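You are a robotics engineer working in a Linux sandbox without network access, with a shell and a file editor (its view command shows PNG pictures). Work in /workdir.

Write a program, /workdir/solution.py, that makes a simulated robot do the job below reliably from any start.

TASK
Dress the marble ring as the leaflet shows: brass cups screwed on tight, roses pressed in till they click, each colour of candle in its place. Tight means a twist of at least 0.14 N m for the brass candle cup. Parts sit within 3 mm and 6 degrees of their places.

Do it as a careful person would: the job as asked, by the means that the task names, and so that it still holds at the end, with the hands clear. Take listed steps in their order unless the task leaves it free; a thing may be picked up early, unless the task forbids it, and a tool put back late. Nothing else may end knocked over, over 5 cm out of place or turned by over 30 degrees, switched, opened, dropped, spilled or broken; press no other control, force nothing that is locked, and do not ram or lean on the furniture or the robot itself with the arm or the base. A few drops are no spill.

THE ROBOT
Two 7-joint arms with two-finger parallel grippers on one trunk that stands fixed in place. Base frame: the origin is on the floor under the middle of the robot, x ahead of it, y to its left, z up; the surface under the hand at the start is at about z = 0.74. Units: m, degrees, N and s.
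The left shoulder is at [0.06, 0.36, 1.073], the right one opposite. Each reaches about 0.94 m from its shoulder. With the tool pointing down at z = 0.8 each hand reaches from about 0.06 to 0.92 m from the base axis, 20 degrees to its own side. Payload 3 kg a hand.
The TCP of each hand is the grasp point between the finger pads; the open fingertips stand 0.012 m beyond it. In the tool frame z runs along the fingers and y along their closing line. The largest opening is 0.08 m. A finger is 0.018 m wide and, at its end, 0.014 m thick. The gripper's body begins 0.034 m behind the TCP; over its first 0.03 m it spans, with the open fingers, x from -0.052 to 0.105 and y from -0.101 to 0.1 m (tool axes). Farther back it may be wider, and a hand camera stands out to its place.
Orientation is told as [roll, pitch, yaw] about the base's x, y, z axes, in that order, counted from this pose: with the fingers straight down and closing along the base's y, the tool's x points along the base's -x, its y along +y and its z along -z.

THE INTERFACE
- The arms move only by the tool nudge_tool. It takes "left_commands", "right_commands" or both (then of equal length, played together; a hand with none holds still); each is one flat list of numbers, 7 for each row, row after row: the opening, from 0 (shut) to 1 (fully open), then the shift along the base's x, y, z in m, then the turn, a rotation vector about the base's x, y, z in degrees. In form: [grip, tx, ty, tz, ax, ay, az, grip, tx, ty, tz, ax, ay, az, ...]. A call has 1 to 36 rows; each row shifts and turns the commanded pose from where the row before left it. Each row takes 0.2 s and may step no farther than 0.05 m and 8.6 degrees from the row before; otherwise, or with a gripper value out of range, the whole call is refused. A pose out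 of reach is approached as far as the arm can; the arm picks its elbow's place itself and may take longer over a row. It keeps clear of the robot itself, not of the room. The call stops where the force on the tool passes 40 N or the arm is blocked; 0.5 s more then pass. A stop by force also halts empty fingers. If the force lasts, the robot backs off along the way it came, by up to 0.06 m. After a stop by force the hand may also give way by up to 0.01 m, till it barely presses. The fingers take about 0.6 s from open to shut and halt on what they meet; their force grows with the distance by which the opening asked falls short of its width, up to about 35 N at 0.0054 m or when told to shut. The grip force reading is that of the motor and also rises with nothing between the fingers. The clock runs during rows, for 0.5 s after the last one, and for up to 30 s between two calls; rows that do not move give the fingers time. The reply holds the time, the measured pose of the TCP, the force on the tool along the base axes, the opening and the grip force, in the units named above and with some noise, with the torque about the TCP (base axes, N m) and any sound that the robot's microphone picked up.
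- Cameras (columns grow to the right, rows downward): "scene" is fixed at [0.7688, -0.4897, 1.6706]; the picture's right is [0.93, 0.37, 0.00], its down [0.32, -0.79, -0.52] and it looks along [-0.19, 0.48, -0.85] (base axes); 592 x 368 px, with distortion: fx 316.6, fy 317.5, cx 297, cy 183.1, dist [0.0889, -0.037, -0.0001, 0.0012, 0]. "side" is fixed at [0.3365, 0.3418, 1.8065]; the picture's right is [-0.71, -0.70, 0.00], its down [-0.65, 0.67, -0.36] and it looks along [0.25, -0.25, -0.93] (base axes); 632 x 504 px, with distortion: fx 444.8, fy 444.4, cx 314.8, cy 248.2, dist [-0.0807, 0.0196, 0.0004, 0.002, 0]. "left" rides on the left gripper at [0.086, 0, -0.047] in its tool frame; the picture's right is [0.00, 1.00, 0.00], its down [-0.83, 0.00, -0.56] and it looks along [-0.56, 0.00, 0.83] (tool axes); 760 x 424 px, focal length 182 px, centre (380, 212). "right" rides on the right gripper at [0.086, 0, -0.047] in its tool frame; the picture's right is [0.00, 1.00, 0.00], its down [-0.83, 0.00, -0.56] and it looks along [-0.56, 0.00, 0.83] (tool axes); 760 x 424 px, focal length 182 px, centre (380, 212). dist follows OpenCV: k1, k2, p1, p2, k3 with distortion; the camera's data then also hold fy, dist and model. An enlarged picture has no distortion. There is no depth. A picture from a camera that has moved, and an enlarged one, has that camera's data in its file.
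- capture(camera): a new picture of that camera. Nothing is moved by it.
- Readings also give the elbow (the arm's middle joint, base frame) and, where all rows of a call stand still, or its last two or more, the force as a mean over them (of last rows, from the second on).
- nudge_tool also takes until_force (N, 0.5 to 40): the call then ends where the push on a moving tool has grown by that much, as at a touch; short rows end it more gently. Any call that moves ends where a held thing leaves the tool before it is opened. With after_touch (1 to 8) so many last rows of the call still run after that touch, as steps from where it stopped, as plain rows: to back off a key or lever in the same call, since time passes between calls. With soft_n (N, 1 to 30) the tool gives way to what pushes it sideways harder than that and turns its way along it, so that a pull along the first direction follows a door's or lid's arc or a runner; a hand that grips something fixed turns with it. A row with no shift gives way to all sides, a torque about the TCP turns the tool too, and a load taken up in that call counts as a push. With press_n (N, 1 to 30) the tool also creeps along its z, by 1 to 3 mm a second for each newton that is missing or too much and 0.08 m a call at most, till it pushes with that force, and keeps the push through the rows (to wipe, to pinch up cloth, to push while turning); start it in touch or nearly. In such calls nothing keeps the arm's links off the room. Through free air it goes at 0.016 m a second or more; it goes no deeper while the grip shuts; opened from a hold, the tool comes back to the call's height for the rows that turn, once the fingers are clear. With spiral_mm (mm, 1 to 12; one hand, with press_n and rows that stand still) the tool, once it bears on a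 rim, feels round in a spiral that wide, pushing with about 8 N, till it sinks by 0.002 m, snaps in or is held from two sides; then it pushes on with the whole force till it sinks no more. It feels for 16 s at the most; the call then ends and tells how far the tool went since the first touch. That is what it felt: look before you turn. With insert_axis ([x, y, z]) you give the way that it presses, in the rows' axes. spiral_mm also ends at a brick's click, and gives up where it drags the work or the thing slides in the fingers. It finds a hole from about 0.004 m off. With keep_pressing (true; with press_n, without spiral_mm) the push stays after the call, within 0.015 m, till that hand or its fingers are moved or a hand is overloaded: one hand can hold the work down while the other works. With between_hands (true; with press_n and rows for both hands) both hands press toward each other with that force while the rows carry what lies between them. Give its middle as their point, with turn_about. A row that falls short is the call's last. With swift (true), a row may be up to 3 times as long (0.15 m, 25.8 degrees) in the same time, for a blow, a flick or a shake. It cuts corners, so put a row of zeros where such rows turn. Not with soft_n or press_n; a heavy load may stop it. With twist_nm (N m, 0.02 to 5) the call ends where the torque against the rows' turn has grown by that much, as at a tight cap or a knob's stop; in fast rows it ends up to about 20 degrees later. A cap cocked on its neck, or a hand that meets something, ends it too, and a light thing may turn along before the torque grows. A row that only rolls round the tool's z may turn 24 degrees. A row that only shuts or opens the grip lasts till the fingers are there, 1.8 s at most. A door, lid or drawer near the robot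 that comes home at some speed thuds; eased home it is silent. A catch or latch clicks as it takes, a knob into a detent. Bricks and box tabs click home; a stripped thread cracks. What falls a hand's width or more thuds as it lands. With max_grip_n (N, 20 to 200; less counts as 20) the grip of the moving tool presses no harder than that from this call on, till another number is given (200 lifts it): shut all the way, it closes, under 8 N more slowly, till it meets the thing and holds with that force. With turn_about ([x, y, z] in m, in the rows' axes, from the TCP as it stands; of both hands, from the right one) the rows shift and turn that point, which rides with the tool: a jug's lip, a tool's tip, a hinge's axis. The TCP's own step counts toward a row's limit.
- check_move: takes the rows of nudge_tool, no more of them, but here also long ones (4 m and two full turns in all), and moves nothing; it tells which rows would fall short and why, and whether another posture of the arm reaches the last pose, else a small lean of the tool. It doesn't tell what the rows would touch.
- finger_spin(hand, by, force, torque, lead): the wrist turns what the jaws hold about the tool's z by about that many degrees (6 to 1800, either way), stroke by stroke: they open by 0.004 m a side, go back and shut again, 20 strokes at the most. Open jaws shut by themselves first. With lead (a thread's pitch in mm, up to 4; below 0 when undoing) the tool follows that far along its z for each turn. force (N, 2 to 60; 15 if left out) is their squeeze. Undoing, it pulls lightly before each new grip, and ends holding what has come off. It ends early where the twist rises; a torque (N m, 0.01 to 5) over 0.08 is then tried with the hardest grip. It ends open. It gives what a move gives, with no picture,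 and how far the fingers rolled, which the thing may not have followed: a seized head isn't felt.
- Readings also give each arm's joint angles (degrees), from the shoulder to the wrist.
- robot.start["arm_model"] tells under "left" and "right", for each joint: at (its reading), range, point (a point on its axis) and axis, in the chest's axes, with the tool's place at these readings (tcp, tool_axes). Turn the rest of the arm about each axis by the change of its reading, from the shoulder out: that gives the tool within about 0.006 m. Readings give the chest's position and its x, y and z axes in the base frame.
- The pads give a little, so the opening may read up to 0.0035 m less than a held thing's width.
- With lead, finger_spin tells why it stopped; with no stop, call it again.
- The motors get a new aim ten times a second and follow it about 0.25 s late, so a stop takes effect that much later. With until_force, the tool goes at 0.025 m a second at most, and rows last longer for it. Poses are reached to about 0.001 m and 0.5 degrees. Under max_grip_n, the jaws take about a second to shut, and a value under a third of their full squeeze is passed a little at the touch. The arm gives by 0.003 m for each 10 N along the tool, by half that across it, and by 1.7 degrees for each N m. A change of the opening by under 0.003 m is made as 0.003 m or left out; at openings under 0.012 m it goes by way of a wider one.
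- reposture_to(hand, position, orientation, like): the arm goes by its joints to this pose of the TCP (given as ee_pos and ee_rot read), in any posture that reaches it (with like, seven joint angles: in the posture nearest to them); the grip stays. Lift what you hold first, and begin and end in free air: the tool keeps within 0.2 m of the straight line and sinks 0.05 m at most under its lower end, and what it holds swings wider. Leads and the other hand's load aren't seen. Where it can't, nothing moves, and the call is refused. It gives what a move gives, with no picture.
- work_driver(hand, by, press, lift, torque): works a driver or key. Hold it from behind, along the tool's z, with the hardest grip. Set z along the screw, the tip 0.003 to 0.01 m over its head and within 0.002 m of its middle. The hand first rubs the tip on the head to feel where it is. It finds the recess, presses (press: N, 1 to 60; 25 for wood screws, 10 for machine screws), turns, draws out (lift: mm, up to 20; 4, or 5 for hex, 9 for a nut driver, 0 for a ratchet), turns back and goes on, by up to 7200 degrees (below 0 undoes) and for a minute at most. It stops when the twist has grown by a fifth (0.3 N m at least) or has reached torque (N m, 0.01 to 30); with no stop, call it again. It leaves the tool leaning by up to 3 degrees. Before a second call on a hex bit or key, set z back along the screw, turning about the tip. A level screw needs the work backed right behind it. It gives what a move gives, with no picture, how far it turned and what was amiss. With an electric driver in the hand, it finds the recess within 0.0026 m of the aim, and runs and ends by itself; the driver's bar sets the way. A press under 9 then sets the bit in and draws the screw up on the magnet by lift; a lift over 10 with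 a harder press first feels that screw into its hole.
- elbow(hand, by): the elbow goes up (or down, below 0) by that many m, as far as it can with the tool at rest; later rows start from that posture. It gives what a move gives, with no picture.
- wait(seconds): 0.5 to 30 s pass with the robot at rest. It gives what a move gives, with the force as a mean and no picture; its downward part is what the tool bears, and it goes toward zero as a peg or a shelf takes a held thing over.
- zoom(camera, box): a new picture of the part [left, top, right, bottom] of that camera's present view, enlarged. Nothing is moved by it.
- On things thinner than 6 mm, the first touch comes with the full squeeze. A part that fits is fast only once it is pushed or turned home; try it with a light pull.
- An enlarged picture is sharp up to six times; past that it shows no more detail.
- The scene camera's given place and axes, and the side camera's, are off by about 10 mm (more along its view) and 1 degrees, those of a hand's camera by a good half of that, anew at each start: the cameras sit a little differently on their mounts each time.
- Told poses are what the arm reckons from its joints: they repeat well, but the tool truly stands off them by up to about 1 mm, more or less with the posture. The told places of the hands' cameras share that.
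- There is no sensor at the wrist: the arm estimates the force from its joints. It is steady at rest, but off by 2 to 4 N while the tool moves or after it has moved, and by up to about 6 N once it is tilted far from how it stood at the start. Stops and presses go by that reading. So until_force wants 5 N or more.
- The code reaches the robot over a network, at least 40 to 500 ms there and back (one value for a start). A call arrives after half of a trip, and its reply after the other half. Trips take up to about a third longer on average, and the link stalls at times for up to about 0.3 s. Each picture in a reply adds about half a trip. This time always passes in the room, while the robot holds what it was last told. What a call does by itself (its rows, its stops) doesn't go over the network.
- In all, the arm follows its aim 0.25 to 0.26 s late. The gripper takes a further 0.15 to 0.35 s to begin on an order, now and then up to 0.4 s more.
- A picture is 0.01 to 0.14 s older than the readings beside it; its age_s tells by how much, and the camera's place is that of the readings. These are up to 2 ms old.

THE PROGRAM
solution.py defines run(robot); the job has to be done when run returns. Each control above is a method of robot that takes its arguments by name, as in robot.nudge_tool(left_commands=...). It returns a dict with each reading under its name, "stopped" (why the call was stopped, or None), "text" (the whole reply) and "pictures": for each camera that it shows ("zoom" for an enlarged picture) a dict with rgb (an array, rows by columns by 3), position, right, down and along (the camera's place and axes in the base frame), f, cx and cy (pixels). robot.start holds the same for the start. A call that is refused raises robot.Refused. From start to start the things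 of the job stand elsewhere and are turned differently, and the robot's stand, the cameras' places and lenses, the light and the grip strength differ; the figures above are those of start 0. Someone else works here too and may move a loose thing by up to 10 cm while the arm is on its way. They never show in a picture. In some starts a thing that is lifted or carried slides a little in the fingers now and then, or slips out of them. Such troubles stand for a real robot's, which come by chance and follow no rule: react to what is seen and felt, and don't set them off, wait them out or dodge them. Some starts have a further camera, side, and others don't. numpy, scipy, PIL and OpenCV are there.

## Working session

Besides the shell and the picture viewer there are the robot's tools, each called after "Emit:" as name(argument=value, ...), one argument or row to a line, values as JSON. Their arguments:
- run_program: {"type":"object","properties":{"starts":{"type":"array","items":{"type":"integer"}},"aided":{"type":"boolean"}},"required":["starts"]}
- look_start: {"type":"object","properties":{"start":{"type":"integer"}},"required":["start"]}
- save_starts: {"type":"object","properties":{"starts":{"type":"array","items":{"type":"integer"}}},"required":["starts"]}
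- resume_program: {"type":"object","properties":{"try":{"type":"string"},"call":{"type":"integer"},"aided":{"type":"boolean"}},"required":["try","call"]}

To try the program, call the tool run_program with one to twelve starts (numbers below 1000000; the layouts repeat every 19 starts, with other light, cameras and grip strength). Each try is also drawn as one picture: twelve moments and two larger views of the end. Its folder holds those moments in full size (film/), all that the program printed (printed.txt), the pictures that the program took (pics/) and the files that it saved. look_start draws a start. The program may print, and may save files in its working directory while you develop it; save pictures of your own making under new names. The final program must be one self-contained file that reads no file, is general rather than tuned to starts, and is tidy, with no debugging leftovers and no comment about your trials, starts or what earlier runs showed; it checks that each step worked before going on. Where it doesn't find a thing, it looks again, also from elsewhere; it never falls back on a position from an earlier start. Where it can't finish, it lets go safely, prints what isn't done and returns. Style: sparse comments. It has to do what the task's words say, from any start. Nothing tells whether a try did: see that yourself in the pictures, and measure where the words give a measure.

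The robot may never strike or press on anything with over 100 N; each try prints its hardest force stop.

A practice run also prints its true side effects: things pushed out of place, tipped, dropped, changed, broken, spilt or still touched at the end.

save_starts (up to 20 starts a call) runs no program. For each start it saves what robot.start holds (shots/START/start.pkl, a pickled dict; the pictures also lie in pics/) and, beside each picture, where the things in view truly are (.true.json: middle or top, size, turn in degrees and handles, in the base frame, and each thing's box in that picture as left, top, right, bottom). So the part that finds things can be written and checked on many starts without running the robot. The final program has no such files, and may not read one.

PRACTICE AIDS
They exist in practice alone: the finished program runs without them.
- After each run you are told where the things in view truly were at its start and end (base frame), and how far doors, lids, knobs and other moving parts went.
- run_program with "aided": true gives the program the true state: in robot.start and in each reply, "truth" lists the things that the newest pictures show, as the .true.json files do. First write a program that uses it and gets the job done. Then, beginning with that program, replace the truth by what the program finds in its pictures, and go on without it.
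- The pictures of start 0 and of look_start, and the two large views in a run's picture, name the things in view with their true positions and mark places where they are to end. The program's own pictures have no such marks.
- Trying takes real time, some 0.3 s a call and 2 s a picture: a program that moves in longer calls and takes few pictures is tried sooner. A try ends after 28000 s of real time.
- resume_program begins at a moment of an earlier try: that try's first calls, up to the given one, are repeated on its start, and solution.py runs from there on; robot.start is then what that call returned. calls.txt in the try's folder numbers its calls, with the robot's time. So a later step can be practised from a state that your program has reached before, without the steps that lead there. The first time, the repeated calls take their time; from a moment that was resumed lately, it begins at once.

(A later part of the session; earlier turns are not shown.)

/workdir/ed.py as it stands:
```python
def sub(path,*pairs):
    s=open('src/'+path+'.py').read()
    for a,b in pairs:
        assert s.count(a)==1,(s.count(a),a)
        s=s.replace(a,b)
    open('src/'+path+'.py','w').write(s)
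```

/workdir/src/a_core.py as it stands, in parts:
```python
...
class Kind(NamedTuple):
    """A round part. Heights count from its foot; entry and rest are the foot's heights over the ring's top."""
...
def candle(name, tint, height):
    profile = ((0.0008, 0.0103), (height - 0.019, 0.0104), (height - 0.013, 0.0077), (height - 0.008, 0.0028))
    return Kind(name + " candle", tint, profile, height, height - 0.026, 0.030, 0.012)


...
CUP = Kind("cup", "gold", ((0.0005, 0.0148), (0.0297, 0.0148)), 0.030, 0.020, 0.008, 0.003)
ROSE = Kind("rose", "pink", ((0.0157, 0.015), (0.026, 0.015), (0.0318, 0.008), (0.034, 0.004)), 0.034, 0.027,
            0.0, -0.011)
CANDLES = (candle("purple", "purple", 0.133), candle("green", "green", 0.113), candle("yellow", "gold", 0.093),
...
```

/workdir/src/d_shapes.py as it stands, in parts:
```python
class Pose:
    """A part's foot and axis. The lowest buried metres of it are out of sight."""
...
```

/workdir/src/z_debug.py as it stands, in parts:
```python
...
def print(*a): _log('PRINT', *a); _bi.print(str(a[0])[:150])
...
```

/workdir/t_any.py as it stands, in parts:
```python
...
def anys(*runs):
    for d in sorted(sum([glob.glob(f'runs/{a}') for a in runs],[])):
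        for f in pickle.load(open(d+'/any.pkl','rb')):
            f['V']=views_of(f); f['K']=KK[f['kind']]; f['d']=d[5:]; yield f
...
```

```bash
cd /workdir; cat src/f_job.py
```

```text
class Job:
    def __init__(self, robot):
        self.robot = robot
        self.hands = [Hand(robot, "left"), Hand(robot, "right")]
        self.ring = self.survey = None
        self.stages = [[(CUP, seat) for seat in STUDS], [(ROSE, seat) for seat in HOLES]]
        self.loose = []
        self.placed, self.done = set(), set()
        self.turned = {}                # the seats where fastening has begun, with the degrees turned there
        self.failed = []
        self.setbacks = 0
        self.slack = 0.0

    # Moving

    def room(self, without=None):
        parts = [part for part in self.loose + [self.ring.part(*task) for task in self.placed]
                 if without is None or np.linalg.norm(part.middle - without.middle) > 0.01]
        return Room(self.survey, self.ring, parts, self.slack, self.failed)

    def safe_height(self, hand, goal, yaw, lean):
        return self.room().safe_height(hand, goal, yaw, lean) if self.survey else TABLE_GUESS + 0.21

    def travel(self, hand, goal, yaw, lean):
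        """Goes up, across and down to a pose."""
        z = self.safe_height(hand, goal, yaw, lean)
        stops = [(level(hand.tcp, z), hand.yaw, hand.lean)] * 2 if hand.tcp[2] < z - 0.003 else []
        if goal[2] < z - 0.003:
            stops += [(level(goal, z), yaw, lean)] * 2
        stopped = hand.play(hand.rows(stops + [(goal, yaw, lean)]))
        if stopped:
            raise Trouble(f"the {hand.side} hand was stopped on its way: {stopped}")

    def fly(self, hand, goal, yaw, lean=0.0):
        """Goes to a pose for looking, or as near to it as is safe."""
        goal = hand.within_reach(goal, yaw, lean)
        goal[2] = max(goal[2], self.safe_height(hand, goal, yaw, lean))
        self.travel(hand, hand.within_reach(goal, yaw, lean), yaw, lean)

    def park(self, hand):
        home = np.array([0.35, 0.45 * hand.sign, 1.05])
        if gap(hand.tcp, home) > 0.01 or hand.tcp[2] < 1.0:
            self.fly(hand, home, 0.0)

    def use(self, hand):
        for other in self.hands:
            if other is not hand:
                self.park(other)

    def hover(self, stance, offset):
        if stance.cost == np.inf:
            self.give_slack("there is no room for the hand")
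        self.use(stance.hand)
        self.travel(stance.hand, stance.tcp + offset, stance.yaw, stance.lean)
        stance.hand.settle(stance.tcp + offset, stance.yaw, stance.lean)

    def give_slack(self, complaint):
        """The survey overstates heights; where that leaves no way, it is taken less strictly next time."""
        self.slack = min(self.slack + 0.005, 0.015)
        raise Trouble(complaint)

    # Finding things

    @property
    def aside(self):
        """After each setback the hands look from somewhat different places."""
        return 0.025 * min(self.setbacks, 1) * heading(137.5 * self.setbacks)

    def look_down(self, hand, point, yaw, back, height):
        eye = point + self.aside - back * heading(yaw) + height * UP
        self.fly(hand, eye - attitude(yaw) @ CAMERA_AT, yaw)

    def sight(self, hand, part, search):
        """The pose of a part that is expected close by, or None."""
        view = hand.zoom([part.foot, part.at(part.kind.height)], part.kind.width / 2 + search + 0.006)
        pose, share = fit_outline(view, part, ON_THE_LEVEL, search)
        return pose if share > 0.45 else None

    def expect(self, hand, part, search):
        pose = self.sight(hand, part, search)
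        if pose is None:
            raise Trouble(f"the {part.kind.name} is not where it was")
        return pose

    def examine(self, part):
        """The pose of a part that may have fallen over, as seen from three sides; or None."""
        hand = min(self.hands, key=lambda hand: hand.stretch(part.middle))
        self.use(hand)
        views = []
        for side, back in ((-0.1, 0.13), (0.0, 0.01), (0.1, 0.13)):
            self.look_down(hand, part.middle + [0.0, side, 0.0], 0.0, back, 0.23)
            views.append(hand.zoom(part.middle, part.kind.height / 2 + 0.035))
        pose, share = fit_any_way(views, part)
        return pose if share > 0.4 else None

    def seek_ring(self, hand):
        """The ring, roughly, as seen from above it."""
        near = self.ring.centre if self.ring else np.array([0.6, 0.0, TABLE_GUESS + RING_HEIGHT])
        ring = self.ring or find_ring(hand.capture(), near, 0.3)
        for x, y in ((0.0, 0.0), (0.0, 0.0), (-0.1, 0.15), (-0.1, -0.15), (0.1, 0.15), (0.1, -0.15)):
            self.look_down(hand, ring.centre if ring else near + [x, y, 0.0], 0.0, 0.11, 0.32)
            above, ring = ring, find_ring(hand.capture(), near, 0.3)
            if above and ring and gap(above.centre, ring.centre) < 0.04:
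                return ring
        raise Trouble("the ring is not seen")

    def find_ring_again(self, hand):
        self.use(hand)
        ring = self.seek_ring(hand)
        self.ring = fit_ring(hand.zoom(ring.rim, 0.015), ring, self.placed)

    def calibrate(self, hand):
        self.use(hand)
        ring = self.seek_ring(hand)
        pictures = [hand.zoom(ring.rim, 0.015).picture]
        hand.white = marble_white(hand.view(pictures[0]), ring)
        for yaw, back, side, height in ((0, 0.1, 0.13, 0.22), (0, 0.1, -0.09, 0.22), (-90, 0.07, 0.0, 0.22),
                                        (-180, 0.07, 0.0, 0.24), (-90, 0.11, 0.0, 0.32)):
            self.look_down(hand, ring.centre + [0.0, side * hand.sign, 0.0], yaw * hand.sign, back, height)
            pictures.append(hand.zoom(ring.rim, 0.012).picture)
        hand.mount, found = fit_mount(pictures, hand.white, ring)
        hand.raise_camera(ring.centre[2] - found.centre[2])
        self.ring = Ring(level(found.centre, ring.centre[2]), found.bow)

    def gauge_height(self):
        """The pictures leave the table's height open; a light touch on the marble settles it."""
        if self.setbacks:
            self.find_ring_again(self.hands[0])
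        room = self.room()
        stance = cheapest(room.stance(hand, self.ring.seat(seat) + TIP * UP, 0.0, 0.0)
                          for hand in self.hands for seat in HOLES)
        hand = stance.hand
        hand.width = 0.0
        self.hover(stance, 0.03 * UP)
        touched = hand.go(stance.tcp - 0.02 * UP, step=0.002, until_force=5)
        rise = hand.tcp[2] - stance.tcp[2] - 0.0003
        hand.go(hand.tcp + 0.05 * UP)
        if not touched:
            raise Trouble("the ring's top was not felt")
        for each in self.hands:
            each.raise_camera(rise)
        for point in (self.ring.centre, *(part.foot for part in self.loose)):
            point[2] += rise

    def study_leaflet(self):
        foot = level(self.ring.centre + [0.19, 0.0, 0.0], self.ring.table)
        for (x, y), hand in itertools.product(((-0.02, 0.05), (-0.1, 0.15)), self.hands[::-1]):
            self.use(hand)
            self.fly(hand, self.ring.centre + self.aside + [x, y * hand.sign, 0.28], 0.0, -15.0)
            for side in (-0.1, 0.1):
                corners = [foot + [0.05, side + reach, 0.09] for reach in (-0.22, 0.22)]
                seats = read_leaflet(hand.zoom(corners, 0.05), foot)
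                if seats:
                    self.stages.append(list(seats.items()))
                    return
        raise Trouble("the leaflet's plan cannot be read")

    def take_survey(self):
        """Maps the table. A part that is not where an earlier survey found it gets a closer look."""
        views = []
        for hand in self.hands:
            self.use(hand)
            hand.width = MAX_OPENING
            for x, y, yaw in ((-0.25, 0.42, 0), (-0.25, 0.12, 0), (-0.03, 0.14, 0), (0.1, 0.14, -180),
                              (0.1, 0.42, -180), (-0.03, 0.42, 0)):
                self.fly(hand, self.ring.centre + self.aside + [x, y * hand.sign, 0.266], yaw * hand.sign)
                views.append(hand.capture())
        survey = Survey(views, self.ring, [self.ring.part(*task) for task in self.placed])
        before = self.loose if self.survey else [part for part in survey.parts if part.tilt < 1.0]
        self.survey, self.loose = survey, list(survey.parts)
        for k, part in enumerate(survey.parts):
            same = [old for old in before if old.kind is part.kind and gap(old.middle, part.middle) < 0.006]
            self.loose[k] = same[0] if same else self.examine(part) or part
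        for part in self.loose:
            fallen = {task for task in self.placed if task[0] is part.kind and part.kind in CANDLES}
            self.placed, self.done = self.placed - fallen, self.done - fallen

    # Handling

    def approach(self, stance, part):
        """Brings the open fingers round a part, looking at it three times on the way down."""
        hand, offset = stance.hand, stance.tcp - part.foot
        hand.width = part.kind.gape
        self.failed.append(stance)
        self.hover(stance, 0.09 * UP)
        part = self.expect(hand, part, 0.01)
        for z in (part.surface()[:, 2].max() + 0.019, stance.tcp[2]):
            if hand.go(level(part.foot + offset, z), step=0.005, until_force=8):
                raise Trouble(f"something is in the way of the {part.kind.name}")
            part = self.expect(hand, part, 0.005)
        hand.settle(part.foot + offset, stance.yaw, stance.lean)
        self.failed.pop()
        return part

    def pick(self, stance, part):
        hand, kind = stance.hand, part.kind
        try:
            seen = self.approach(stance, part)
        finally:
            self.loose.remove(part)
        hand.grip(0.0)
        if abs(hand.opening - kind.width) > 0.004:
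            raise Trouble(f"the {kind.name} was not gripped")
        hand.load = seen.into_frame(hand.tcp, hand.axes)
        hand.load.foot[1] = hand.load.axis[1] = 0.0
        if hand.go(hand.tcp + (part.buried + 0.015) * UP, step=0.012) or not hand.holds():
            raise Trouble(f"the {kind.name} did not come up")

    def check_load(self, hand):
        """Sees whether the held part has slid or swivelled."""
        guess = hand.load.out_of_frame(hand.tcp, hand.axes)
        kind, closing = guess.kind, hand.axes[:, 1]
        view = hand.zoom([guess.foot, guess.at(kind.height)], kind.width / 2 + 0.015)
        fits = []
        for swivel in (0.0, 0.12, -0.12, 0.25, -0.25, 0.45, -0.45):
            start = guess.moved(0.0, swivel * closing)
            fits.append(fit_outline(view, start, in_the_grip(start, closing), 0.01))
            if fits[0][1] > 0.6:
                break
        pose, share = max(fits, key=lambda fit: fit[1])
        if share < 0.35 or abs(hand.opening - kind.width) > 0.004:
            raise Trouble(f"the {kind.name} does not sit well in the hand")
        if np.linalg.norm(pose.axis - guess.axis) * kind.height < 0.004:
            pose = Pose.around(kind, pose.middle, guess.axis)
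        hand.load = pose.into_frame(hand.tcp, hand.axes)

    def let_go(self, hand, kind):
        for _ in range(2):
            if hand.force[2] > 7.0:
                hand.go(hand.tcp + 0.0002 * min(hand.force[2], 15.0) * UP)
        hand.grip(max(kind.gape, hand.width))
        hand.load = None
        hand.go(hand.tcp + 0.055 * UP, step=0.02)

    def set_down(self, hand):
        """Puts the held part on a free patch of the table, as upright as there is room for."""
        load, kind, room = hand.load, hand.load.kind, self.room()
        spot = room.free_spot()
        for tilt in (0, 90, -90) if kind in CANDLES else sorted(range(-180, 180, 4), key=abs):
            lean = wrap(load.upright_lean + tilt)
            stance = room.stance(hand, spot - (load.surface() @ attitude(0.0, lean)[2]).min() * UP, lean, kind.gape)
            if stance.cost < np.inf:
                break
        self.hover(stance, 0.025 * UP)
        hand.go(stance.tcp - 0.008 * UP, step=0.002, until_force=5)
        part = load.out_of_frame(hand.tcp, hand.axes)
        self.let_go(hand, kind)
        return part

    def aim(self, hand, kind, seat):
        """The middle of a seat, on the level of the ring's top, as seen from close by; or None."""
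        expected = self.ring.seat(seat)
        if kind is ROSE:
            return find_hole(hand.zoom(expected, 0.022), expected, 0.01)
        pose = self.sight(hand, Pose(STUD if kind is CUP else CUP, expected), 0.01)
        return pose and pose.foot

    def seat_stance(self, room, hand, kind, seat, lean):
        return room.stance(hand, self.ring.seat(seat) + (kind.rest + kind.grip) * UP, lean, kind.gape)

    def insert(self, hand, seat):
        """Lowers the held part into its seat and lets go of it."""
        kind, snaps = hand.load.kind, hand.snaps
        for _ in range(5):
            stance = self.seat_stance(self.room(), hand, kind, seat, hand.load.upright_lean)
            self.failed.append(stance)
            out_of_sight_line = 0.0006 * max(stance.lean, 0.0) * heading(stance.yaw)
            self.hover(stance, (kind.entry - kind.rest + 0.045) * UP + out_of_sight_line)
            target = self.aim(hand, kind, seat)
            if target is None:
                self.find_ring_again(hand)
                continue
            self.check_load(hand)
            lean = hand.load.upright_lean
            if abs(lean - stance.lean) > 8.0:
                self.failed.pop()
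                continue
            home = target + kind.rest * UP - attitude(stance.yaw, lean) @ hand.load.foot
            above = home + (kind.entry - kind.rest + 0.005) * UP
            if hand.go(above, stance.yaw, lean, step=0.02):
                raise Trouble(f"the {kind.name} was lost over the ring")
            hand.settle(above, stance.yaw, lean)
            hand.go(home - 0.006 * UP, step=0.002, until_force=6)
            half_in = home[2] + 0.55 * (kind.entry - kind.rest)
            if hand.holds() and (kind is CUP or hand.tcp[2] > half_in):
                hand.play([[0.0] * 6] * 5, press_n=8, spiral_mm=4, insert_axis=[0.0, 0.0, -1.0])
            if not hand.holds():
                raise Trouble(f"the {kind.name} was lost over the ring")
            if hand.tcp[2] < half_in:
                self.failed.pop()
                self.placed.add((kind, seat))
                if kind is ROSE and hand.snaps > snaps:
                    self.done.add((kind, seat))
                return self.let_go(hand, kind)
            hand.go(hand.tcp + 0.02 * UP, step=0.01)
        raise Trouble(f"the {kind.name} does not go into its seat")

    # Fastening

    def stroke(self, stance, way):
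        """Turns the cup on (way 1) or back (-1) by one stroke; returns the degrees, and whether it resisted."""
        hand = stance.hand
        begin, end = (stance.yaw, stance.yaw - stance.span)[::way]
        if way * (hand.yaw - end) < min(stance.span, 60.0) - 1.0:
            hand.play(hand.rolls(begin))
        reply = hand.take(self.robot.finger_spin(hand=hand.side, by=hand.yaw - end, force=20, torque=0.25, lead=way))
        hand.width = CUP.gape
        return abs(reply["fingers rolled"]), "twist" in (reply["stopped"] or "")

    def screw(self, seat):
        """Turns a cup until it twice in a row resists the set torque without giving."""
        cup = self.ring.part(CUP, seat).moved(CUP.rest * UP)
        room = self.room(cup)
        stance = cheapest(room.stance(hand, cup.at(CUP.grip), 0.0, CUP.gape, turning=True) for hand in self.hands)
        self.approach(stance, cup)
        turned, firm = self.turned.setdefault(seat, 0.0), 0
        while firm < 2 and self.turned[seat] < turned + 1800:
            rolled, resisted = self.stroke(stance, 1)
            firm = firm + 1 if resisted and rolled < 25 else 0
            self.turned[seat] += max(rolled, 10)
        cocked = self.turned[seat] < 600
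        while cocked and self.turned[seat] > -90:
            self.turned[seat] -= max(self.stroke(stance, -1)[0], 30)
        self.let_go(stance.hand, CUP)
        if firm < 2 or cocked:
            del self.turned[seat]
            raise Trouble("the cup does not screw home")
        self.done.add((CUP, seat))
        self.find_ring_again(stance.hand)

    def press(self, seat):
        """Presses a rose with the shut fingers until it clicks."""
        rose, offset = self.ring.part(ROSE, seat), (ROSE.height + TIP) * UP
        room = self.room(rose)
        stance = cheapest(room.stance(hand, rose.foot + offset, 0.0, 0.0) for hand in self.hands)
        hand, snaps = stance.hand, stance.hand.snaps
        hand.width = 0.0
        self.failed.append(stance)
        self.hover(stance, 0.04 * UP)
        home = self.expect(hand, rose, 0.008).foot + offset
        hand.settle(home + 0.02 * UP, stance.yaw, 0.0)
        if hand.go(home - 0.003 * UP, step=0.002, until_force=5) and hand.tcp[2] < home[2] + 0.006:
            self.turned[seat] = 0.0
            for force in (20, 26, 30):
                if hand.snaps == snaps:
                    hand.play([[0.0] * 6] * 10, press_n=force)
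        hand.go(home + 0.04 * UP, step=0.02)
        if hand.snaps == snaps:
            raise Trouble("the rose did not click")
        self.failed.pop()
        self.done.add((ROSE, seat))

    def inspect_candles(self):
        """Sees from above that each candle set so far stands in its cup."""
        hand = min(self.hands, key=lambda hand: gap(hand.tcp, self.ring.centre))
        self.use(hand)
        unseen = [task for task in self.placed if task[0] in CANDLES]
        for side, back in ((0.0, 0.16), (0.12, 0.16), (-0.12, 0.16), (0.0, 0.26)):
            self.look_down(hand, self.ring.centre + [0.0, side, 0.0], 0.0, back, 0.32)
            unseen = [task for task in unseen if not self.sight(hand, self.ring.part(*task), 0.004)]
            if not unseen:
                self.done |= self.placed
                return
        raise Trouble(f"the {unseen[0][0].name} is not seen in its cup")

    # The order of the work

    def plan(self, tasks):
        """Shares out the loose parts among the seats; returns the easiest move as (stance, part, seat).

        A move without a seat sets the part down, upright and where both hands reach it."""
        parts = [part for part in self.loose if any(part.kind is kind for kind, _ in tasks)]
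        if not parts:
            raise Trouble(f"no loose {tasks[0][0].name} is seen")
        room = self.room()

        @cache
        def seat_cost(hand, kind, seat, lean):
            return self.seat_stance(room, hand, kind, seat, lean).cost

        costs, moves = np.full((len(parts), len(tasks)), 1e3), {}
        for i, part in enumerate(parts):
            around = self.room(part)
            grasps = [grasp for hand in self.hands for grasp in around.grasps(hand, part)]
            for (j, (kind, seat)), (stance, lean) in itertools.product(enumerate(tasks), grasps):
                if kind is not part.kind or stance.cost == np.inf:
                    continue
                detour = 8.0 + abs(lean) / 5 + min(seat_cost(hand, kind, seat, lean)
                                                   for hand in self.hands for lean in (0.0, -15.0, 15.0, 30.0))
                for cost, goal in ((seat_cost(stance.hand, kind, seat, lean), seat), (detour, None)):
                    if stance.cost + cost < costs[i, j]:
                        costs[i, j], moves[i, j] = stance.cost + cost, (stance, part, goal)
        pairs = [pair for pair in zip(*linear_sum_assignment(costs)) if pair in moves]
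        if not pairs:
            self.give_slack(f"no {parts[0].kind.name} can be reached")
        on_the_ring = [gap(part.middle, self.ring.centre) < RING_OUTER for part in parts]
        return moves[min(pairs, key=lambda pair: costs[pair] - 100 * on_the_ring[pair[0]])]

    def step(self, tasks):
        kind, seat = next((task for task in tasks if task in self.placed), (None, None))
        if kind is CUP:
            self.screw(seat)
        elif kind is ROSE:
            self.press(seat)
        elif kind:
            self.inspect_candles()
        else:
            stance, part, seat = self.plan(tasks)
            self.pick(stance, part)
            if seat is not None:
                return self.insert(stance.hand, seat)
            seen = self.examine(self.set_down(stance.hand))
            if seen is None:
                raise Trouble(f"the {part.kind.name} did not stay where it was put")
            self.loose.append(seen)

    def empty_hands(self):
        for hand in self.hands:
            if hand.holds():
                self.set_down(hand)
            elif hand.width == 0.0 and hand.opening > 0.003:
                hand.grip(min(hand.opening + 0.017, MAX_OPENING))
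            hand.load = None

    def recover(self):
        self.empty_hands()
        self.placed = {(kind, seat) for kind, seat in self.placed
                       if kind in CANDLES or seat in self.turned or (kind, seat) in self.done}
        self.find_ring_again(self.hands[self.setbacks % 2])
        self.take_survey()

    def attempt(self, action, *arguments):
        try:
            action(*arguments)
            return True
        except (Trouble, self.robot.Refused) as trouble:
            print(f"Setback: {trouble}.")
            self.setbacks += 1
            return False

    def persist(self, action, *arguments):
        return any(self.attempt(action, *arguments) for _ in range(4))

    def next_tasks(self):
        """What is left of the first stage that is not finished."""
        return next(filter(None, ([task for task in stage if task not in self.done] for stage in self.stages)), [])

    def dress(self):
        if not (all(self.persist(self.calibrate, hand) for hand in self.hands)
                and all(self.persist(action) for action in (self.study_leaflet, self.take_survey, self.gauge_height))):
            return
        for _ in range(70):
            if not self.next_tasks() or self.setbacks > 16:
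                return
            if not (self.attempt(self.step, self.next_tasks()) or self.persist(self.recover)):
                return

    def finish(self):
        self.persist(self.empty_hands)
        for hand in self.hands:
            self.persist(self.park, hand)
        for kind, count in ((CUP, len(STUDS)), (ROSE, len(HOLES)), *((kind, 1) for kind in CANDLES)):
            missing = count - sum(task[0] is kind for task in self.done)
            if missing:
                print(f"Not done: {missing} x {kind.name}.")
        if not self.next_tasks():
            print("The ring is dressed.")


def run(robot):
    job = Job(robot)
    try:
        job.dress()
    finally:
        job.finish()
```

```bash
cd /workdir; cat src/b_ring.py src/c_survey.py src/z_debug.py; cat t_any.py; cat sm.py lg.py
```

```text
class Ring:
    """The ring's pose: the middle of its top and the bearing of its bow. Seats count anticlockwise from the bow."""

    def __init__(self, centre, bow):
        self.centre, self.bow = np.array(centre, float), bow

    def seat(self, index):
        """Even seats are holes, odd seats are studs."""
        return self.centre + SEAT_RADIUS * heading(self.bow + 45.0 * np.asarray(index))

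    def part(self, kind, seat):
        """A part as it sits in its seat."""
        foot = self.seat(seat) + {CUP: 0.0, ROSE: -0.012}.get(kind, kind.rest) * UP
        return Pose(kind, foot, UP, kind.entry - kind.rest if kind in CANDLES else 0.0)

    @property
    def table(self):
        return self.centre[2] - RING_HEIGHT

    @property
    def rim(self):
        return self.centre + RING_OUTER * heading(np.arange(0.0, 360.0, 30.0))


def annulus(cell, inner, outer, half):
    steps = np.arange(-round(half / cell), round(half / cell) + 1) * cell
    radius = np.hypot(*np.meshgrid(steps, steps))
    mask = ((radius >= inner) & (radius <= outer)).astype(np.float32)
    return mask / mask.sum()


def find_ring(view, near, search):
    """The ring within search of near: grey all round, with wood inside and outside, and a red bow."""
    cell = 0.002 if search < 0.05 else 0.004
    plan, points = view.plan(view.chroma, near, search + 0.14, cell)
    seen = np.isfinite(plan[..., 0])
    red, blue = np.nan_to_num(plan[..., 0]), np.nan_to_num(plan[..., 1])
    warmth = red - blue
    wood = np.median(warmth[seen & (warmth > 0.3)]) if (seen & (warmth > 0.3)).any() else 0.6
    grey = (seen * ramp(warmth, wood - 0.2, wood - 0.35) * ramp(np.abs(red), 0.25, 0.15)).astype(np.float32)
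    warm = (seen * ramp(warmth, wood - 0.35, wood - 0.2)).astype(np.float32)

    def share(image, inner, outer):
        return cv2.filter2D(image, -1, annulus(cell, inner, outer, 0.125), borderType=cv2.BORDER_CONSTANT)

    score = (share(grey, RING_INNER, RING_OUTER) * share(warm, 0.0, RING_INNER - 0.012)
             * (1.0 + share(grey, RING_OUTER - 0.008, RING_OUTER) - share(grey, RING_OUTER, RING_OUTER + 0.012)) / 2)
    score[np.abs(points - near).max(-1) > search] = 0.0
    best = np.unravel_index(score.argmax(), score.shape)
    if score[best] < 0.25:
        return None
    centre = points[best]
    angles = np.arange(0.0, 360.0, 1.0)
    band = centre - 0.01 * UP + np.arange(0.098, 0.128, 0.002)[:, None, None] * heading(angles)
    colours = np.nan_to_num(sample(view.chroma, view.project(band)))
    redness = ramp(colours[..., 0], 0.5, 0.8) * (colours[..., 1] > -0.3)
    redness = ndimage.uniform_filter1d(redness, 3, axis=0).max(0)
    spread = ndimage.uniform_filter1d(redness, 35, mode="wrap")
    if spread.max() < 0.45:
        return None
    close = np.abs(wrap(angles - angles[spread.argmax()])) < 28
    return Ring(centre, bearing((redness * close) @ heading(angles)))


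def find_hole(view, near, search):
    """The middle of a hole within search of near, or None."""
    cell = 0.0002
    plan, points = view.plan(view.linear, near - HOLE_CHAMFER * UP, search + 0.006, cell)
    seen = np.isfinite(plan[..., 0])
    if seen.mean() < 0.3:
        return None
    plan = np.where(seen[..., None], plan, np.median(plan[seen], axis=0))
    shade = cv2.GaussianBlur(plan[..., 2], (0, 0), 1.5)
    shade /= np.median(shade) + 1.0
    slopes = np.array(np.gradient(shade))
    slopes /= np.hypot(*slopes) + 0.02
    offsets = np.array(np.meshgrid(np.arange(-24, 25), np.arange(-24, 25), indexing="ij")) * cell
    radius = np.hypot(*offsets) + 1e-9
    rim = np.exp(-((radius - HOLE_RADIUS) / 0.0003) ** 2)
    score = sum(cv2.filter2D(s, -1, rim / rim.sum() * o / radius) for s, o in zip(slopes, offsets))
    brass = cv2.GaussianBlur((plan[..., 0] - plan[..., 2]) / (plan.sum(-1) + 1.0), (0, 0), 8) > 0.2
    score[brass | ~ndimage.binary_erosion(seen, iterations=26)] = 0.0
    if score.max() < 0.3:
        return None
    middle = np.array(np.unravel_index(score.argmax(), score.shape), float)
    spokes = heading(np.arange(0.0, 360.0, 10.0))[:, :2]
    radii = np.arange(11.0, 22.0, 0.25)
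    for _ in range(2):
        profile = ndimage.map_coordinates(shade, np.moveaxis(middle + spokes[:, None] * radii[:, None], -1, 0))
        edge = radii[np.gradient(profile, axis=1).argmax(1)]
        fit = least_squares(lambda x: spokes @ x[:2] + x[2] - edge, [0.0, 0.0, HOLE_RADIUS / cell],
                            loss="cauchy", f_scale=0.5)
        middle += fit.x[:2]
    shadow_shift = 0.0005 * heading(bearing(near - view.eye))
    return level(points[0, 0, :2] + cell * middle, near[2]) + shadow_shift


def hole_sightings(views, ring, search):
    for (k, view), seat in itertools.product(enumerate(views), HOLES):
        hole = find_hole(view, ring.seat(seat), search)
        if hole is not None:
            yield k, seat, view.project(hole - HOLE_CHAMFER * UP)


def fit_mount(pictures, white, ring):
    """The camera's true place on the hand, and the ring, from the holes as seen from several sides."""
    state = np.array([0, 0, 0, 0, 0, 0, *ring.centre, np.radians(ring.bow)])
    spread = np.array([0.005, 0.005, 0.012, 0.02, 0.02, 0.02])

    def unpack(x):
        return [View(picture, x[:6], white) for picture in pictures], Ring(x[6:9], np.degrees(x[9]))

    def residuals(x):
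        views, ring = unpack(x)
        errors = [(views[k].project(ring.seat(seat) - HOLE_CHAMFER * UP) - pixel) / views[k].scale(ring.centre) / 0.0003
                  for k, seat, pixel in sightings]
        return np.concatenate([*errors, x[:6] / spread])

    for search in (0.022, 0.005):
        sightings = list(hole_sightings(*unpack(state), search))
        if len(sightings) < 3 * len(pictures):
            raise Trouble("the ring's holes are not seen")
        fit = least_squares(residuals, state, loss="soft_l1", x_scale=0.001)
        state = fit.x
    if np.percentile(np.abs(fit.fun), 85) > 2.5:
        raise Trouble("the views of the ring disagree")
    return state[:6], unpack(state)[1]


def marble_white(view, ring):
    points = ring.centre + np.linspace(0.06, 0.095, 8)[:, None, None] * heading(np.arange(0.0, 360.0, 5.0))
    white = np.nanmedian(sample(view.rgb.astype(np.float32), view.project(points)).reshape(-1, 3), axis=0)
    return white / white[1]


def fit_ring(view, ring, placed):
    """The ring's pose from its open holes and its cups; the rough pose where too few of them show."""
    seen = {}
    for seat in range(8):
        if (CUP, seat) in placed:
            pose, share = fit_outline(view, Pose(CUP, ring.seat(seat)), ON_THE_LEVEL, 0.015)
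            if share > 0.4:
                seen[seat] = pose.foot
        elif seat in HOLES and (ROSE, seat) not in placed:
            hole = find_hole(view, ring.seat(seat), 0.015)
            if hole is not None:
                seen[seat] = hole
    if len(seen) < 2:
        return ring

    def unpack(x):
        return Ring(ring.centre + [x[0], x[1], 0.0], ring.bow + np.degrees(x[2]))

    return unpack(least_squares(lambda x: (unpack(x).seat(list(seen)) - list(seen.values())).ravel(), np.zeros(3),
                                loss="cauchy", f_scale=0.001).x)


def bare_table(view):
    """The pixels that show nothing but the table's wood."""
    red, blue, bright = np.moveaxis(view.chroma, -1, 0)
    hue = cv2.GaussianBlur(red + 0.33 * blue, (0, 0), 1.0)
    likely = (np.abs(blue + 0.27) < 0.12) & (np.abs(hue - 0.025) < 0.06)
    if likely.mean() < 0.02:
        return np.zeros_like(red)
    wood = ((np.abs(hue - np.median(hue[likely])) < 0.04) & (np.abs(blue - np.median(blue[likely]) + 0.04) < 0.12)
            & (bright > 0.3 * np.median(bright[likely])))
    return cv2.erode(wood.astype(np.float32), np.ones((3, 3)))


class Survey:
    """What stands on the table: the space that no picture shows to be empty, and its colours."""
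    CELL = 0.004
    LEVELS = np.array([0.008, 0.015, 0.022, 0.03, 0.04, 0.05, 0.062, 0.075, 0.09, 0.105, 0.12, 0.14, 0.17, 0.2, 0.24])

    def __init__(self, views, ring, placed):
        x, y = np.meshgrid(np.arange(0.16, 1.04, self.CELL), np.arange(-0.8, 0.8, self.CELL), indexing="ij")
        self.cells = np.stack([x, y, np.full_like(x, ring.table)], -1).astype(np.float32)
        votes = np.zeros((len(self.LEVELS), *x.shape, 2 + len(TINTS)), np.float32)
        for view in views:
            wood = bare_table(view)
            layers = np.dstack([wood, np.ones_like(wood)] + [tint(view.chroma, name) for name in TINTS])
            halves = [np.ascontiguousarray(half, np.float32) for half in (layers[..., :4], layers[..., 4:])]
            weight = ramp(np.linalg.norm(self.cells - view.eye, axis=-1), 0.8, 0.55)
            for k, height in enumerate(self.LEVELS):
                uv = view.project(self.cells + height * UP)
                votes[k] += weight[..., None] * np.dstack([sample(half, uv, 0.0) for half in halves])
        empty, looks, *colours = np.moveaxis(votes, -1, 0)
        self.height, wide = self.heights(empty < 1.2)
        known = wide | self.near(ring.centre + RING_OUTER * heading(ring.bow), 0.022)
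        for part in placed:
            known |= self.near(part.foot, part.kind.width / 2 + 0.005)
        self.parts = [part for name, count in zip(TINTS, colours)
                      for part in self.find_parts(name, (count > 0.5 * looks) & (count > 2.0) & (empty < 2.3) & ~known)]
        self.height[self.near(ring.centre, RING_OUTER + 0.016) & ~wide] = 0.0
        for part in self.parts:
            if part.buried:
                close = self.near(part.foot, 0.075) & ~wide
                self.height[close] = np.minimum(self.height[close], BLOCK_HEIGHT + 0.004)
                continue
            for height in np.linspace(0.0, part.kind.height, 6):
                self.height[self.near(part.at(height), part.kind.width / 2 + 0.012) & ~wide] = 0.0

    def near(self, point, radius):
        return np.hypot(self.cells[..., 0] - point[0], self.cells[..., 1] - point[1]) < radius

    def heights(self, solid):
        """Heights of what rests on the table, less the peaks that no view cuts off. A leaflet leans back."""
        wide = ndimage.binary_dilation(ndimage.binary_opening(solid[0], np.ones((20, 20))), iterations=2) & solid[0]
        height = np.zeros(solid.shape[1:])
        resting = solid[0] & ~wide
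        for top, layer in zip(self.LEVELS, solid):
            resting = layer & (ndimage.binary_dilation(resting, iterations=2) if top < 0.1 else resting)
            height[resting] = top + 0.005
        height = np.maximum(ndimage.grey_opening(height, 5), height - 0.02 * ramp(height, 0.02, 0.07))
        rows = np.arange(len(wide))[:, None]
        depth = self.CELL * (rows - np.maximum.accumulate(np.where(wide, 0, rows)))
        return np.where(wide, np.minimum(depth / np.tan(0.85 * LEAFLET_LEAN), 0.27), height), wide

    def find_parts(self, name, coloured):
        labels, _ = ndimage.label(coloured)
        for label, box in enumerate(ndimage.find_objects(labels), 1):
            k, i, j = np.nonzero(labels[box] == label)
            if len(k) < 40:
                continue
            heights = self.LEVELS[k + box[0].start]
            points = self.cells[i + box[1].start, j + box[2].start] + heights[:, None] * UP
            middle, floor = points.mean(0), level(points.mean(0), self.cells[0, 0, 2])
            spreads, axes = np.linalg.eigh(np.cov(points.T))
            _, width, length = np.sqrt(12 * np.abs(spreads))
            for kind in (CUP, ROSE, *CANDLES):
                if kind.tint != name or width > kind.width + 0.012 or (name == "gold" and (length > 0.05) != (kind in CANDLES)):
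                    continue
                if kind not in CANDLES:
                    yield Pose(kind, floor) if heights.min() < 0.018 else Pose.around(kind, middle, UP)
                elif abs(axes[2, 2]) < 0.9:
                    yield Pose.around(kind, middle, axes[:, 2])
                elif heights.min() > 0.018:
                    yield Pose(kind, floor + BLOCK_FLOOR * UP, UP, BLOCK_HEIGHT - BLOCK_FLOOR - 0.002)
                else:
                    yield Pose(kind, floor)


import pickle as _pk, traceback as _tb, builtins as _bi
_LOG = open('o.txt', 'w', buffering=1); _FITS = []; _ST = {'t': 0, 'truth': {}, 'n': 0}
def _log(*a): _bi.print('%3d %4.0f' % (_ST['n'], _ST['t']), *a, file=_LOG)
def print(*a): _log('PRINT', *a); _bi.print(str(a[0])[:150])
def _r(x, n=1): return (np.array(x) * 1000).round(n).tolist()
def _truth(name, p):
    c = [t for t in _ST.get('now', []) if name in t['name'].replace('dinner ', '').replace('candle cup', 'cup')]
    return min(c, key=lambda t: gap(t['centre'], p)) if c else None
class _Spy:
    def __init__(s, robot): s.robot = robot; s.start = robot.start; s.Refused = robot.Refused
    def __getattr__(s, name):
        def call(**k):
            r = getattr(s.robot, name)(**k); _ST['n'] += 1; _ST['t'] = r.get('time_s', _ST['t'])
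            if 'left_ee_pos' in r: _ST['tcps'] = [np.array(r[h + '_ee_pos']) for h in ('left', 'right')]
            if r.get('truth'):
                _ST['now'] = r['truth']
                for t in r['truth']:
                    L = _ST['truth'].setdefault(t['name'], [])
                    c = np.array(t['centre']); tcps = _ST.get('tcps', [np.zeros(3)])
                    if not any(np.linalg.norm(c - q) < 0.006 for q in L):
                        L.append(c)
                        if _ST['n'] > 0 and min(np.linalg.norm(c - p) for p in tcps) > 0.07: _log('TRUTH', t['name'], t['centre'], t['tilt'], t['yaw'])
            side = k.get('hand') or k.get('camera') or ('left' if 'left_commands' in k else 'right')
            opts = {a: (round(float(b), 1) if isinstance(b, float) else b) for a, b in k.items() if not a.endswith('commands') and a not in ('hand', 'camera', 'box', 'lead', 'force')}
            extra = [l[:110] for l in r['text'].split('\n') if not l.startswith(('time_s', 'left', 'right', 'chest', 'fingers rolled', 'strokes', 'stopped', 'stops so far')) and l.strip()]
            if name == 'finger_spin' and not r['stopped']: _ST['roll'] = _ST.get('roll', 0) + r['fingers rolled']
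            elif name not in ('zoom', 'capture') and (opts or r['stopped'] or extra):
                _log('  ', name[:5], side[0], opts, _r(r[side + '_ee_pos']), r[side + '_ee_rot'], 'F', r[side + '_ft_force'], 'o', r[side + '_opening'], r.get('fingers rolled', ''), (r['stopped'] or '')[:70], extra or '')
            return r
        return call
_fit0 = fit_outline
def fit_outline(view, pose, freedoms, search):
    p, q = _fit0(view, pose, freedoms, search)
    t = _truth(pose.kind.name, p.foot)
    _FITS.append(dict(n=_ST['n'], picture={k: v for k, v in view.picture.items() if k != 'rgb'}, eye=view.eye, axes=view.axes, white=view.white, kind=pose.kind.name, guess=(pose.foot, pose.axis, pose.buried), fit=(p.foot, p.axis), share=q, freedoms=np.array(freedoms), search=search, truth=t))
    _log('fit', pose.kind.name, 'held' if len(freedoms) == 5 else '', 'q %.2f' % q, 'moved', _r(p.foot - pose.foot), 'tilt %.1f' % np.degrees(np.arccos(min(1, p.axis[2]))),
         ('err', _r(p.at(p.kind.height / 2) - t['centre']), t['tilt']) if t else '')
    return p, q
_any0 = fit_any_way
def fit_any_way(views, guess):
    p, q = _any0(views, guess); t = _truth(guess.kind.name, p.middle)
    _ANY.append(dict(n=_ST['n'], views=[(v.picture, v.eye, v.axes, v.white) for v in views], kind=guess.kind.name, guess=(guess.foot, guess.axis, guess.buried), fit=(p.foot, p.axis), share=q, truth=t))
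    _log('NOTE any', guess.kind.name, 'q %.2f' % q, 'guess', _r(guess.middle, 0), 'tilt %.0f' % guess.tilt, 'fit tilt %.0f to %.0f' % (p.tilt, bearing(p.axis)), ('err', _r(p.at(p.kind.height / 2) - t['centre']), t['tilt']) if t else '')
    return p, q
_ANY = []; _SUR = []
_sv0 = Survey.__init__
def _sv(self, views, ring, placed):
    _SUR.append(dict(n=_ST['n'], views=[(v.picture, v.eye, v.axes, v.white) for v in views], ring=(ring.centre.copy(), ring.bow), placed=[(p.kind.name, p.foot, p.buried) for p in placed]))
    _sv0(self, views, ring, placed)
Survey.__init__ = _sv
def _wrap(name, show):
    f = getattr(Job, name)
    def g(self, *a, **k):
        try: out = f(self, *a, **k)
        except Trouble as e: _log(name, 'TROUBLE', e); raise
        _log(name, show(self, a, out)); return out
    setattr(Job, name, g)
def _st(s): return '%s c%.1f %s yaw %.0f lean %.0f span %.0f' % (s.hand.side, s.cost, _r(s.tcp, 0), s.yaw, s.lean, s.span)
_wrap('calibrate', lambda s, a, o: (a[0].side, _r(a[0].mount), _r(s.ring.centre), round(s.ring.bow, 1)))
_wrap('gauge_height', lambda s, a, o: _r(s.ring.centre))
_wrap('find_ring_again', lambda s, a, o: (_r(s.ring.centre), round(s.ring.bow, 1)))
_wrap('study_leaflet', lambda s, a, o: [x[1] for x in s.stages[2]])
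_wrap('take_survey', lambda s, a, o: [(p.kind.name[:4], _r(p.foot, 0), round(p.tilt)) for p in s.loose])
_wrap('plan', lambda s, a, o: (_st(o[0]), o[1].kind.name, o[2]))
_wrap('hover', lambda s, a, o: _st(a[0]))
_wrap('pick', lambda s, a, o: (_r(a[0].hand.load.foot), a[0].hand.opening))
_wrap('aim', lambda s, a, o: (a[2], None if o is None else _r(o - s.ring.seat(a[2]))))
_wrap('insert', lambda s, a, o: a[1])
_wrap('screw', lambda s, a, o: ('DONE', 'rolled', round(s.turned[a[0]])))
_wrap('press', lambda s, a, o: ('DONE', a[0]))
_wrap('inspect_candles', lambda s, a, o: ('DONE', len(s.done)))
_wrap('set_down', lambda s, a, o: (_r(o.middle, 0), round(o.tilt)))
_DROPS = globals().get('_DROPS', {})
_tr0 = Job.travel
def _travel(self, hand, goal, yaw, lean):
    if hand.holds() and gap(goal, hand.tcp) > 0.1:
        key = 'candle' if hand.load.kind in CANDLES else hand.load.kind.name
        _ST[key] = _ST.get(key, 0) + 1
        if (key, _ST[key]) in _DROPS:
            share, tip = _DROPS[key, _ST[key]]
            z = self.safe_height(hand, goal, yaw, lean); mid = level(hand.tcp + share * (goal - hand.tcp), z)
            hand.go(level(hand.tcp, z)); hand.go(mid, hand.yaw, hand.lean + tip)
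            _log('NOTE forced drop', key, _r(hand.tcp, 0)); hand.grip(0.05); hand.grip(0.0)
            raise Trouble('forced drop')
    return _tr0(self, hand, goal, yaw, lean)
Job.travel = _travel
_run0 = run
def run(robot):
    for t in robot.start.get('truth', []): _ST['truth'].setdefault(t['name'], []).append(np.array(t['centre']))
    try: _run0(_Spy(robot))
    except Exception: _log(_tb.format_exc()); raise
    finally:
        _pk.dump(_FITS, open('fits.pkl', 'wb')); _pk.dump(_ANY, open('any.pkl', 'wb')); _pk.dump(_SUR[:1] + _SUR[1:][-3:], open('sur.pkl', 'wb'))
exec(open('off.py').read()); exec(source('a_core','b_ring','c_survey','d_shapes'))
KK={k.name:k for k in(CUP,ROSE,STUD,*CANDLES)}
def views_of(f):
    out=[]
    for p,e,a,w in f['views']:
        v=View(p,np.zeros(6),w); v.eye,v.axes=e,a; out.append(v)
    return out
def anys(*runs):
    for d in sorted(sum([glob.glob(f'runs/{a}') for a in runs],[])):
        for f in pickle.load(open(d+'/any.pkl','rb')):
            f['V']=views_of(f); f['K']=KK[f['kind']]; f['d']=d[5:]; yield f
def crop(v,p,half=0.03,size=200):
    c=v.project(p.middle); r=half*v.scale(p.middle); s=size/2/r
    M=np.array([[-s,0,size/2+s*c[0]],[0,-s,size/2+s*c[1]]]); im=cv2.warpAffine(v.rgb[...,::-1].copy(),M,(size,size))
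    for u in np.vstack([v.project(p.outline(v,30)[0]),v.project(p.foot)]): cv2.circle(im,tuple(np.round(M@[*u,1]).astype(int).tolist()),1,(0,255,0),-1)
    return im
if __name__=='__main__' and len(sys.argv)>1:
    grid([crop(v,Pose(f['K'],*f['fit']),f['K'].height*0.85) for f in anys(*sys.argv[2:]) if sys.argv[1] in f['kind'] for v in f['V']],6)
import sys,glob,re,numpy as np
for d in sorted(glob.glob('runs/%s_start*'%sys.argv[1]),key=lambda d:int(d.split('start')[1])):
    if len(sys.argv)>2 and d.split('start')[1] not in sys.argv[2:]: continue
    try: L=open(d+'/o.txt').read().split('\n')
    except OSError: print(d,'no log'); continue
    print('==',d,'done',sum("'DONE'" in l for l in L),'rolled',[int(float(x)) for x in re.findall(r"'rolled', ([\d.]+)",'\n'.join(L))])
    last=''
    for l in L:
        m=re.search(r"held q ([\d.]+) moved (\[.*?\]) tilt ([\d.]+)",l)
        odd=m and (np.linalg.norm(eval(m[2]))>5.5 or float(m[3])>3.5 or float(m[1])<0.6)
        if odd or re.search(r'PRINT|Error|hand_over|set_down|aim \(\d, None|left the tool|thud|crack|slid|NOTE',l) or ('TRUTH' in l and not re.search('cake|leaflet|cream',l) and int(l.split()[0])>62 and not re.search(r'ring.* 0 |0.779\]|0.769\]|0.8[1-4]3\]',l)): print(l[:210])
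import sys,re
d,a,b=sys.argv[1],int(sys.argv[2]),int(sys.argv[3])
for l in open(f'runs/{d}/o.txt'):
    try: n=int(l.split()[0])
    except: print(l.rstrip()[:200]); continue
    if a<=n<=b and ' {} ' not in l and "{'until_force': 8}" not in l.split('stopped')[0]*('stopped' not in l):
        print(re.sub(r"\s+"," ",re.sub(r"stopped in row (\d+) \(\w+ hand\): ",r"STOP\1 ",l.replace("'spiral_mm': 4, 'insert_axis': [0.0, 0.0, -1.0]","spiral").replace("the force on the tool ","")))[:int(sys.argv[4]) if len(sys.argv)>4 else 165])
```

```bash
cd /workdir; cp -r src src_v2a; python - <<'E'
exec(open('ed.py').read())
sub('a_core',("""profile = ((0.0008, 0.0103), (height - 0.019, 0.0104), (height - 0.013, 0.0077), (height - 0.008, 0.0028))""",
"""profile = ((0.0008, 0.0103), (height - 0.0205, 0.0104), (height - 0.0145, 0.0077), (height - 0.0095, 0.0028))"""),
("""ROSE = Kind("rose", "pink", ((0.0157, 0.015), (0.026, 0.015), (0.0318, 0.008), (0.034, 0.004)), 0.034, 0.027,
            0.0, -0.011)""","""ROSE = Kind("rose", "pink", ((0.012, 0.004), (0.0157, 0.015), (0.026, 0.015), (0.0318, 0.008), (0.034, 0.004)),
            0.034, 0.027, 0.0, -0.011)"""))
E
ls runs | tail -30; python - <<'E'
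exec(open('/workdir/t_any.py').read().split("if __name__")[0])
for f in anys('01[78]*'):
    t=f['truth']; p=Pose(f['K'],*f['fit']); print(f['d'],f['n'],f['kind'],round(f['share'],2),round(p.tilt),t and (t['tilt'],t['centre']))
E
python t_any.py rose '018*'
```

```text
012_start2
012_start3
012_start4
012_start5
012_start6
012_start7
012_start8
012_start9
013_start0
015_start1
016_start0
016_start10
016_start2
016_start3
016_start4
016_start5
016_start6
016_start7
016_start8
016_start9
017_start4
018_start11
018_start12
018_start13
018_start14
018_start15
018_start16
018_start17
018_start18
018_start2
017_start4 496 green candle 0.84 0 (0, [0.471, 0.19, 0.796])
017_start4 599 purple candle 0.98 0 (0, [0.36, 0.092, 0.806])
018_start12 154 cup 0.97 0 (0, [0.493, -0.055, 0.755])
018_start16 368 rose 0.93 140 (140, [0.643, 0.18, 0.758])
018_start16 484 rose 0.99 89 (90, [0.437, -0.001, 0.755])
018_start16 505 rose 0.99 48 (50, [0.437, -0.016, 0.752])
018_start17 361 rose 0.99 0 (0, [0.609, 0.04, 0.77])
018_start18 282 cup 0.93 0 (0, [0.81, 0.228, 0.755])
018_start18 406 rose 1.0 131 (50, [0.462, 0.316, 0.752])
018_start18 471 rose 0.94 50 (51, [0.581, 0.009, 0.776])
018_start18 582 rose 0.97 150 (180, [0.456, 0.139, 0.757])
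```

View /workdir/v/a.png

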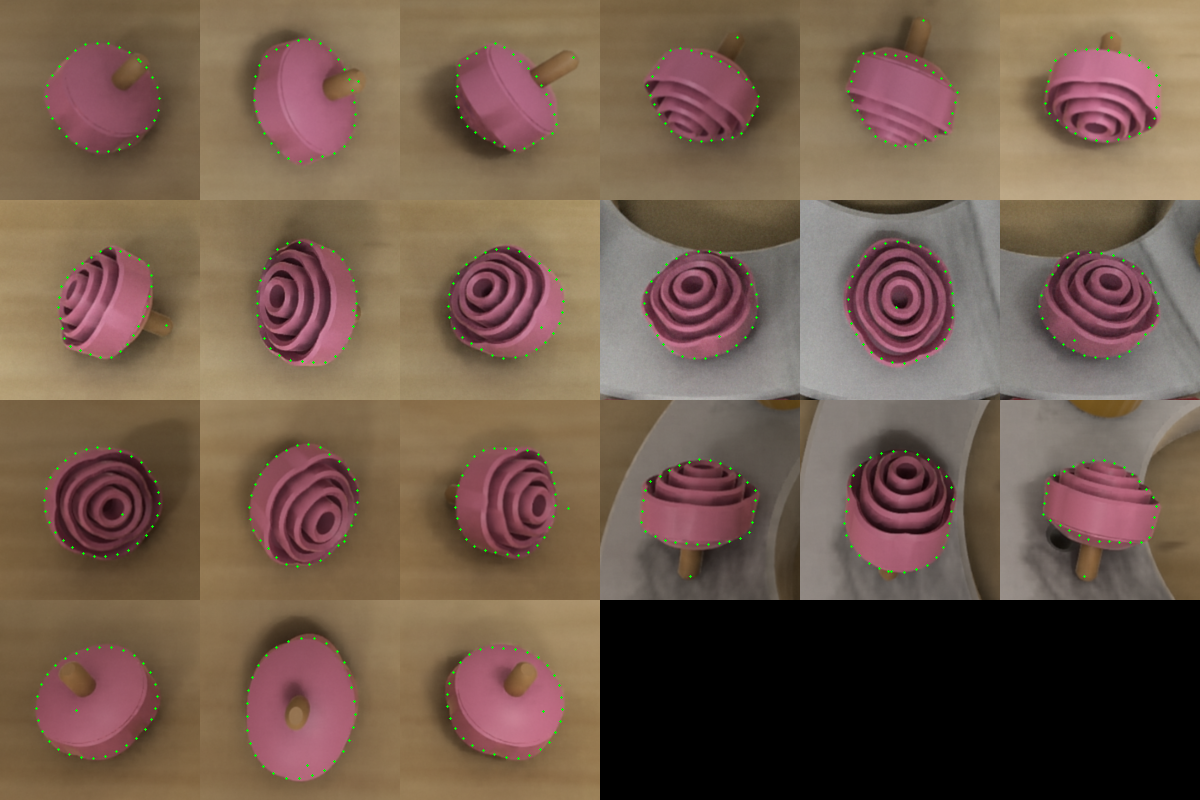

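```bash
cd /workdir; python t_any.py cup '018*'
```

```text
(no output)
```

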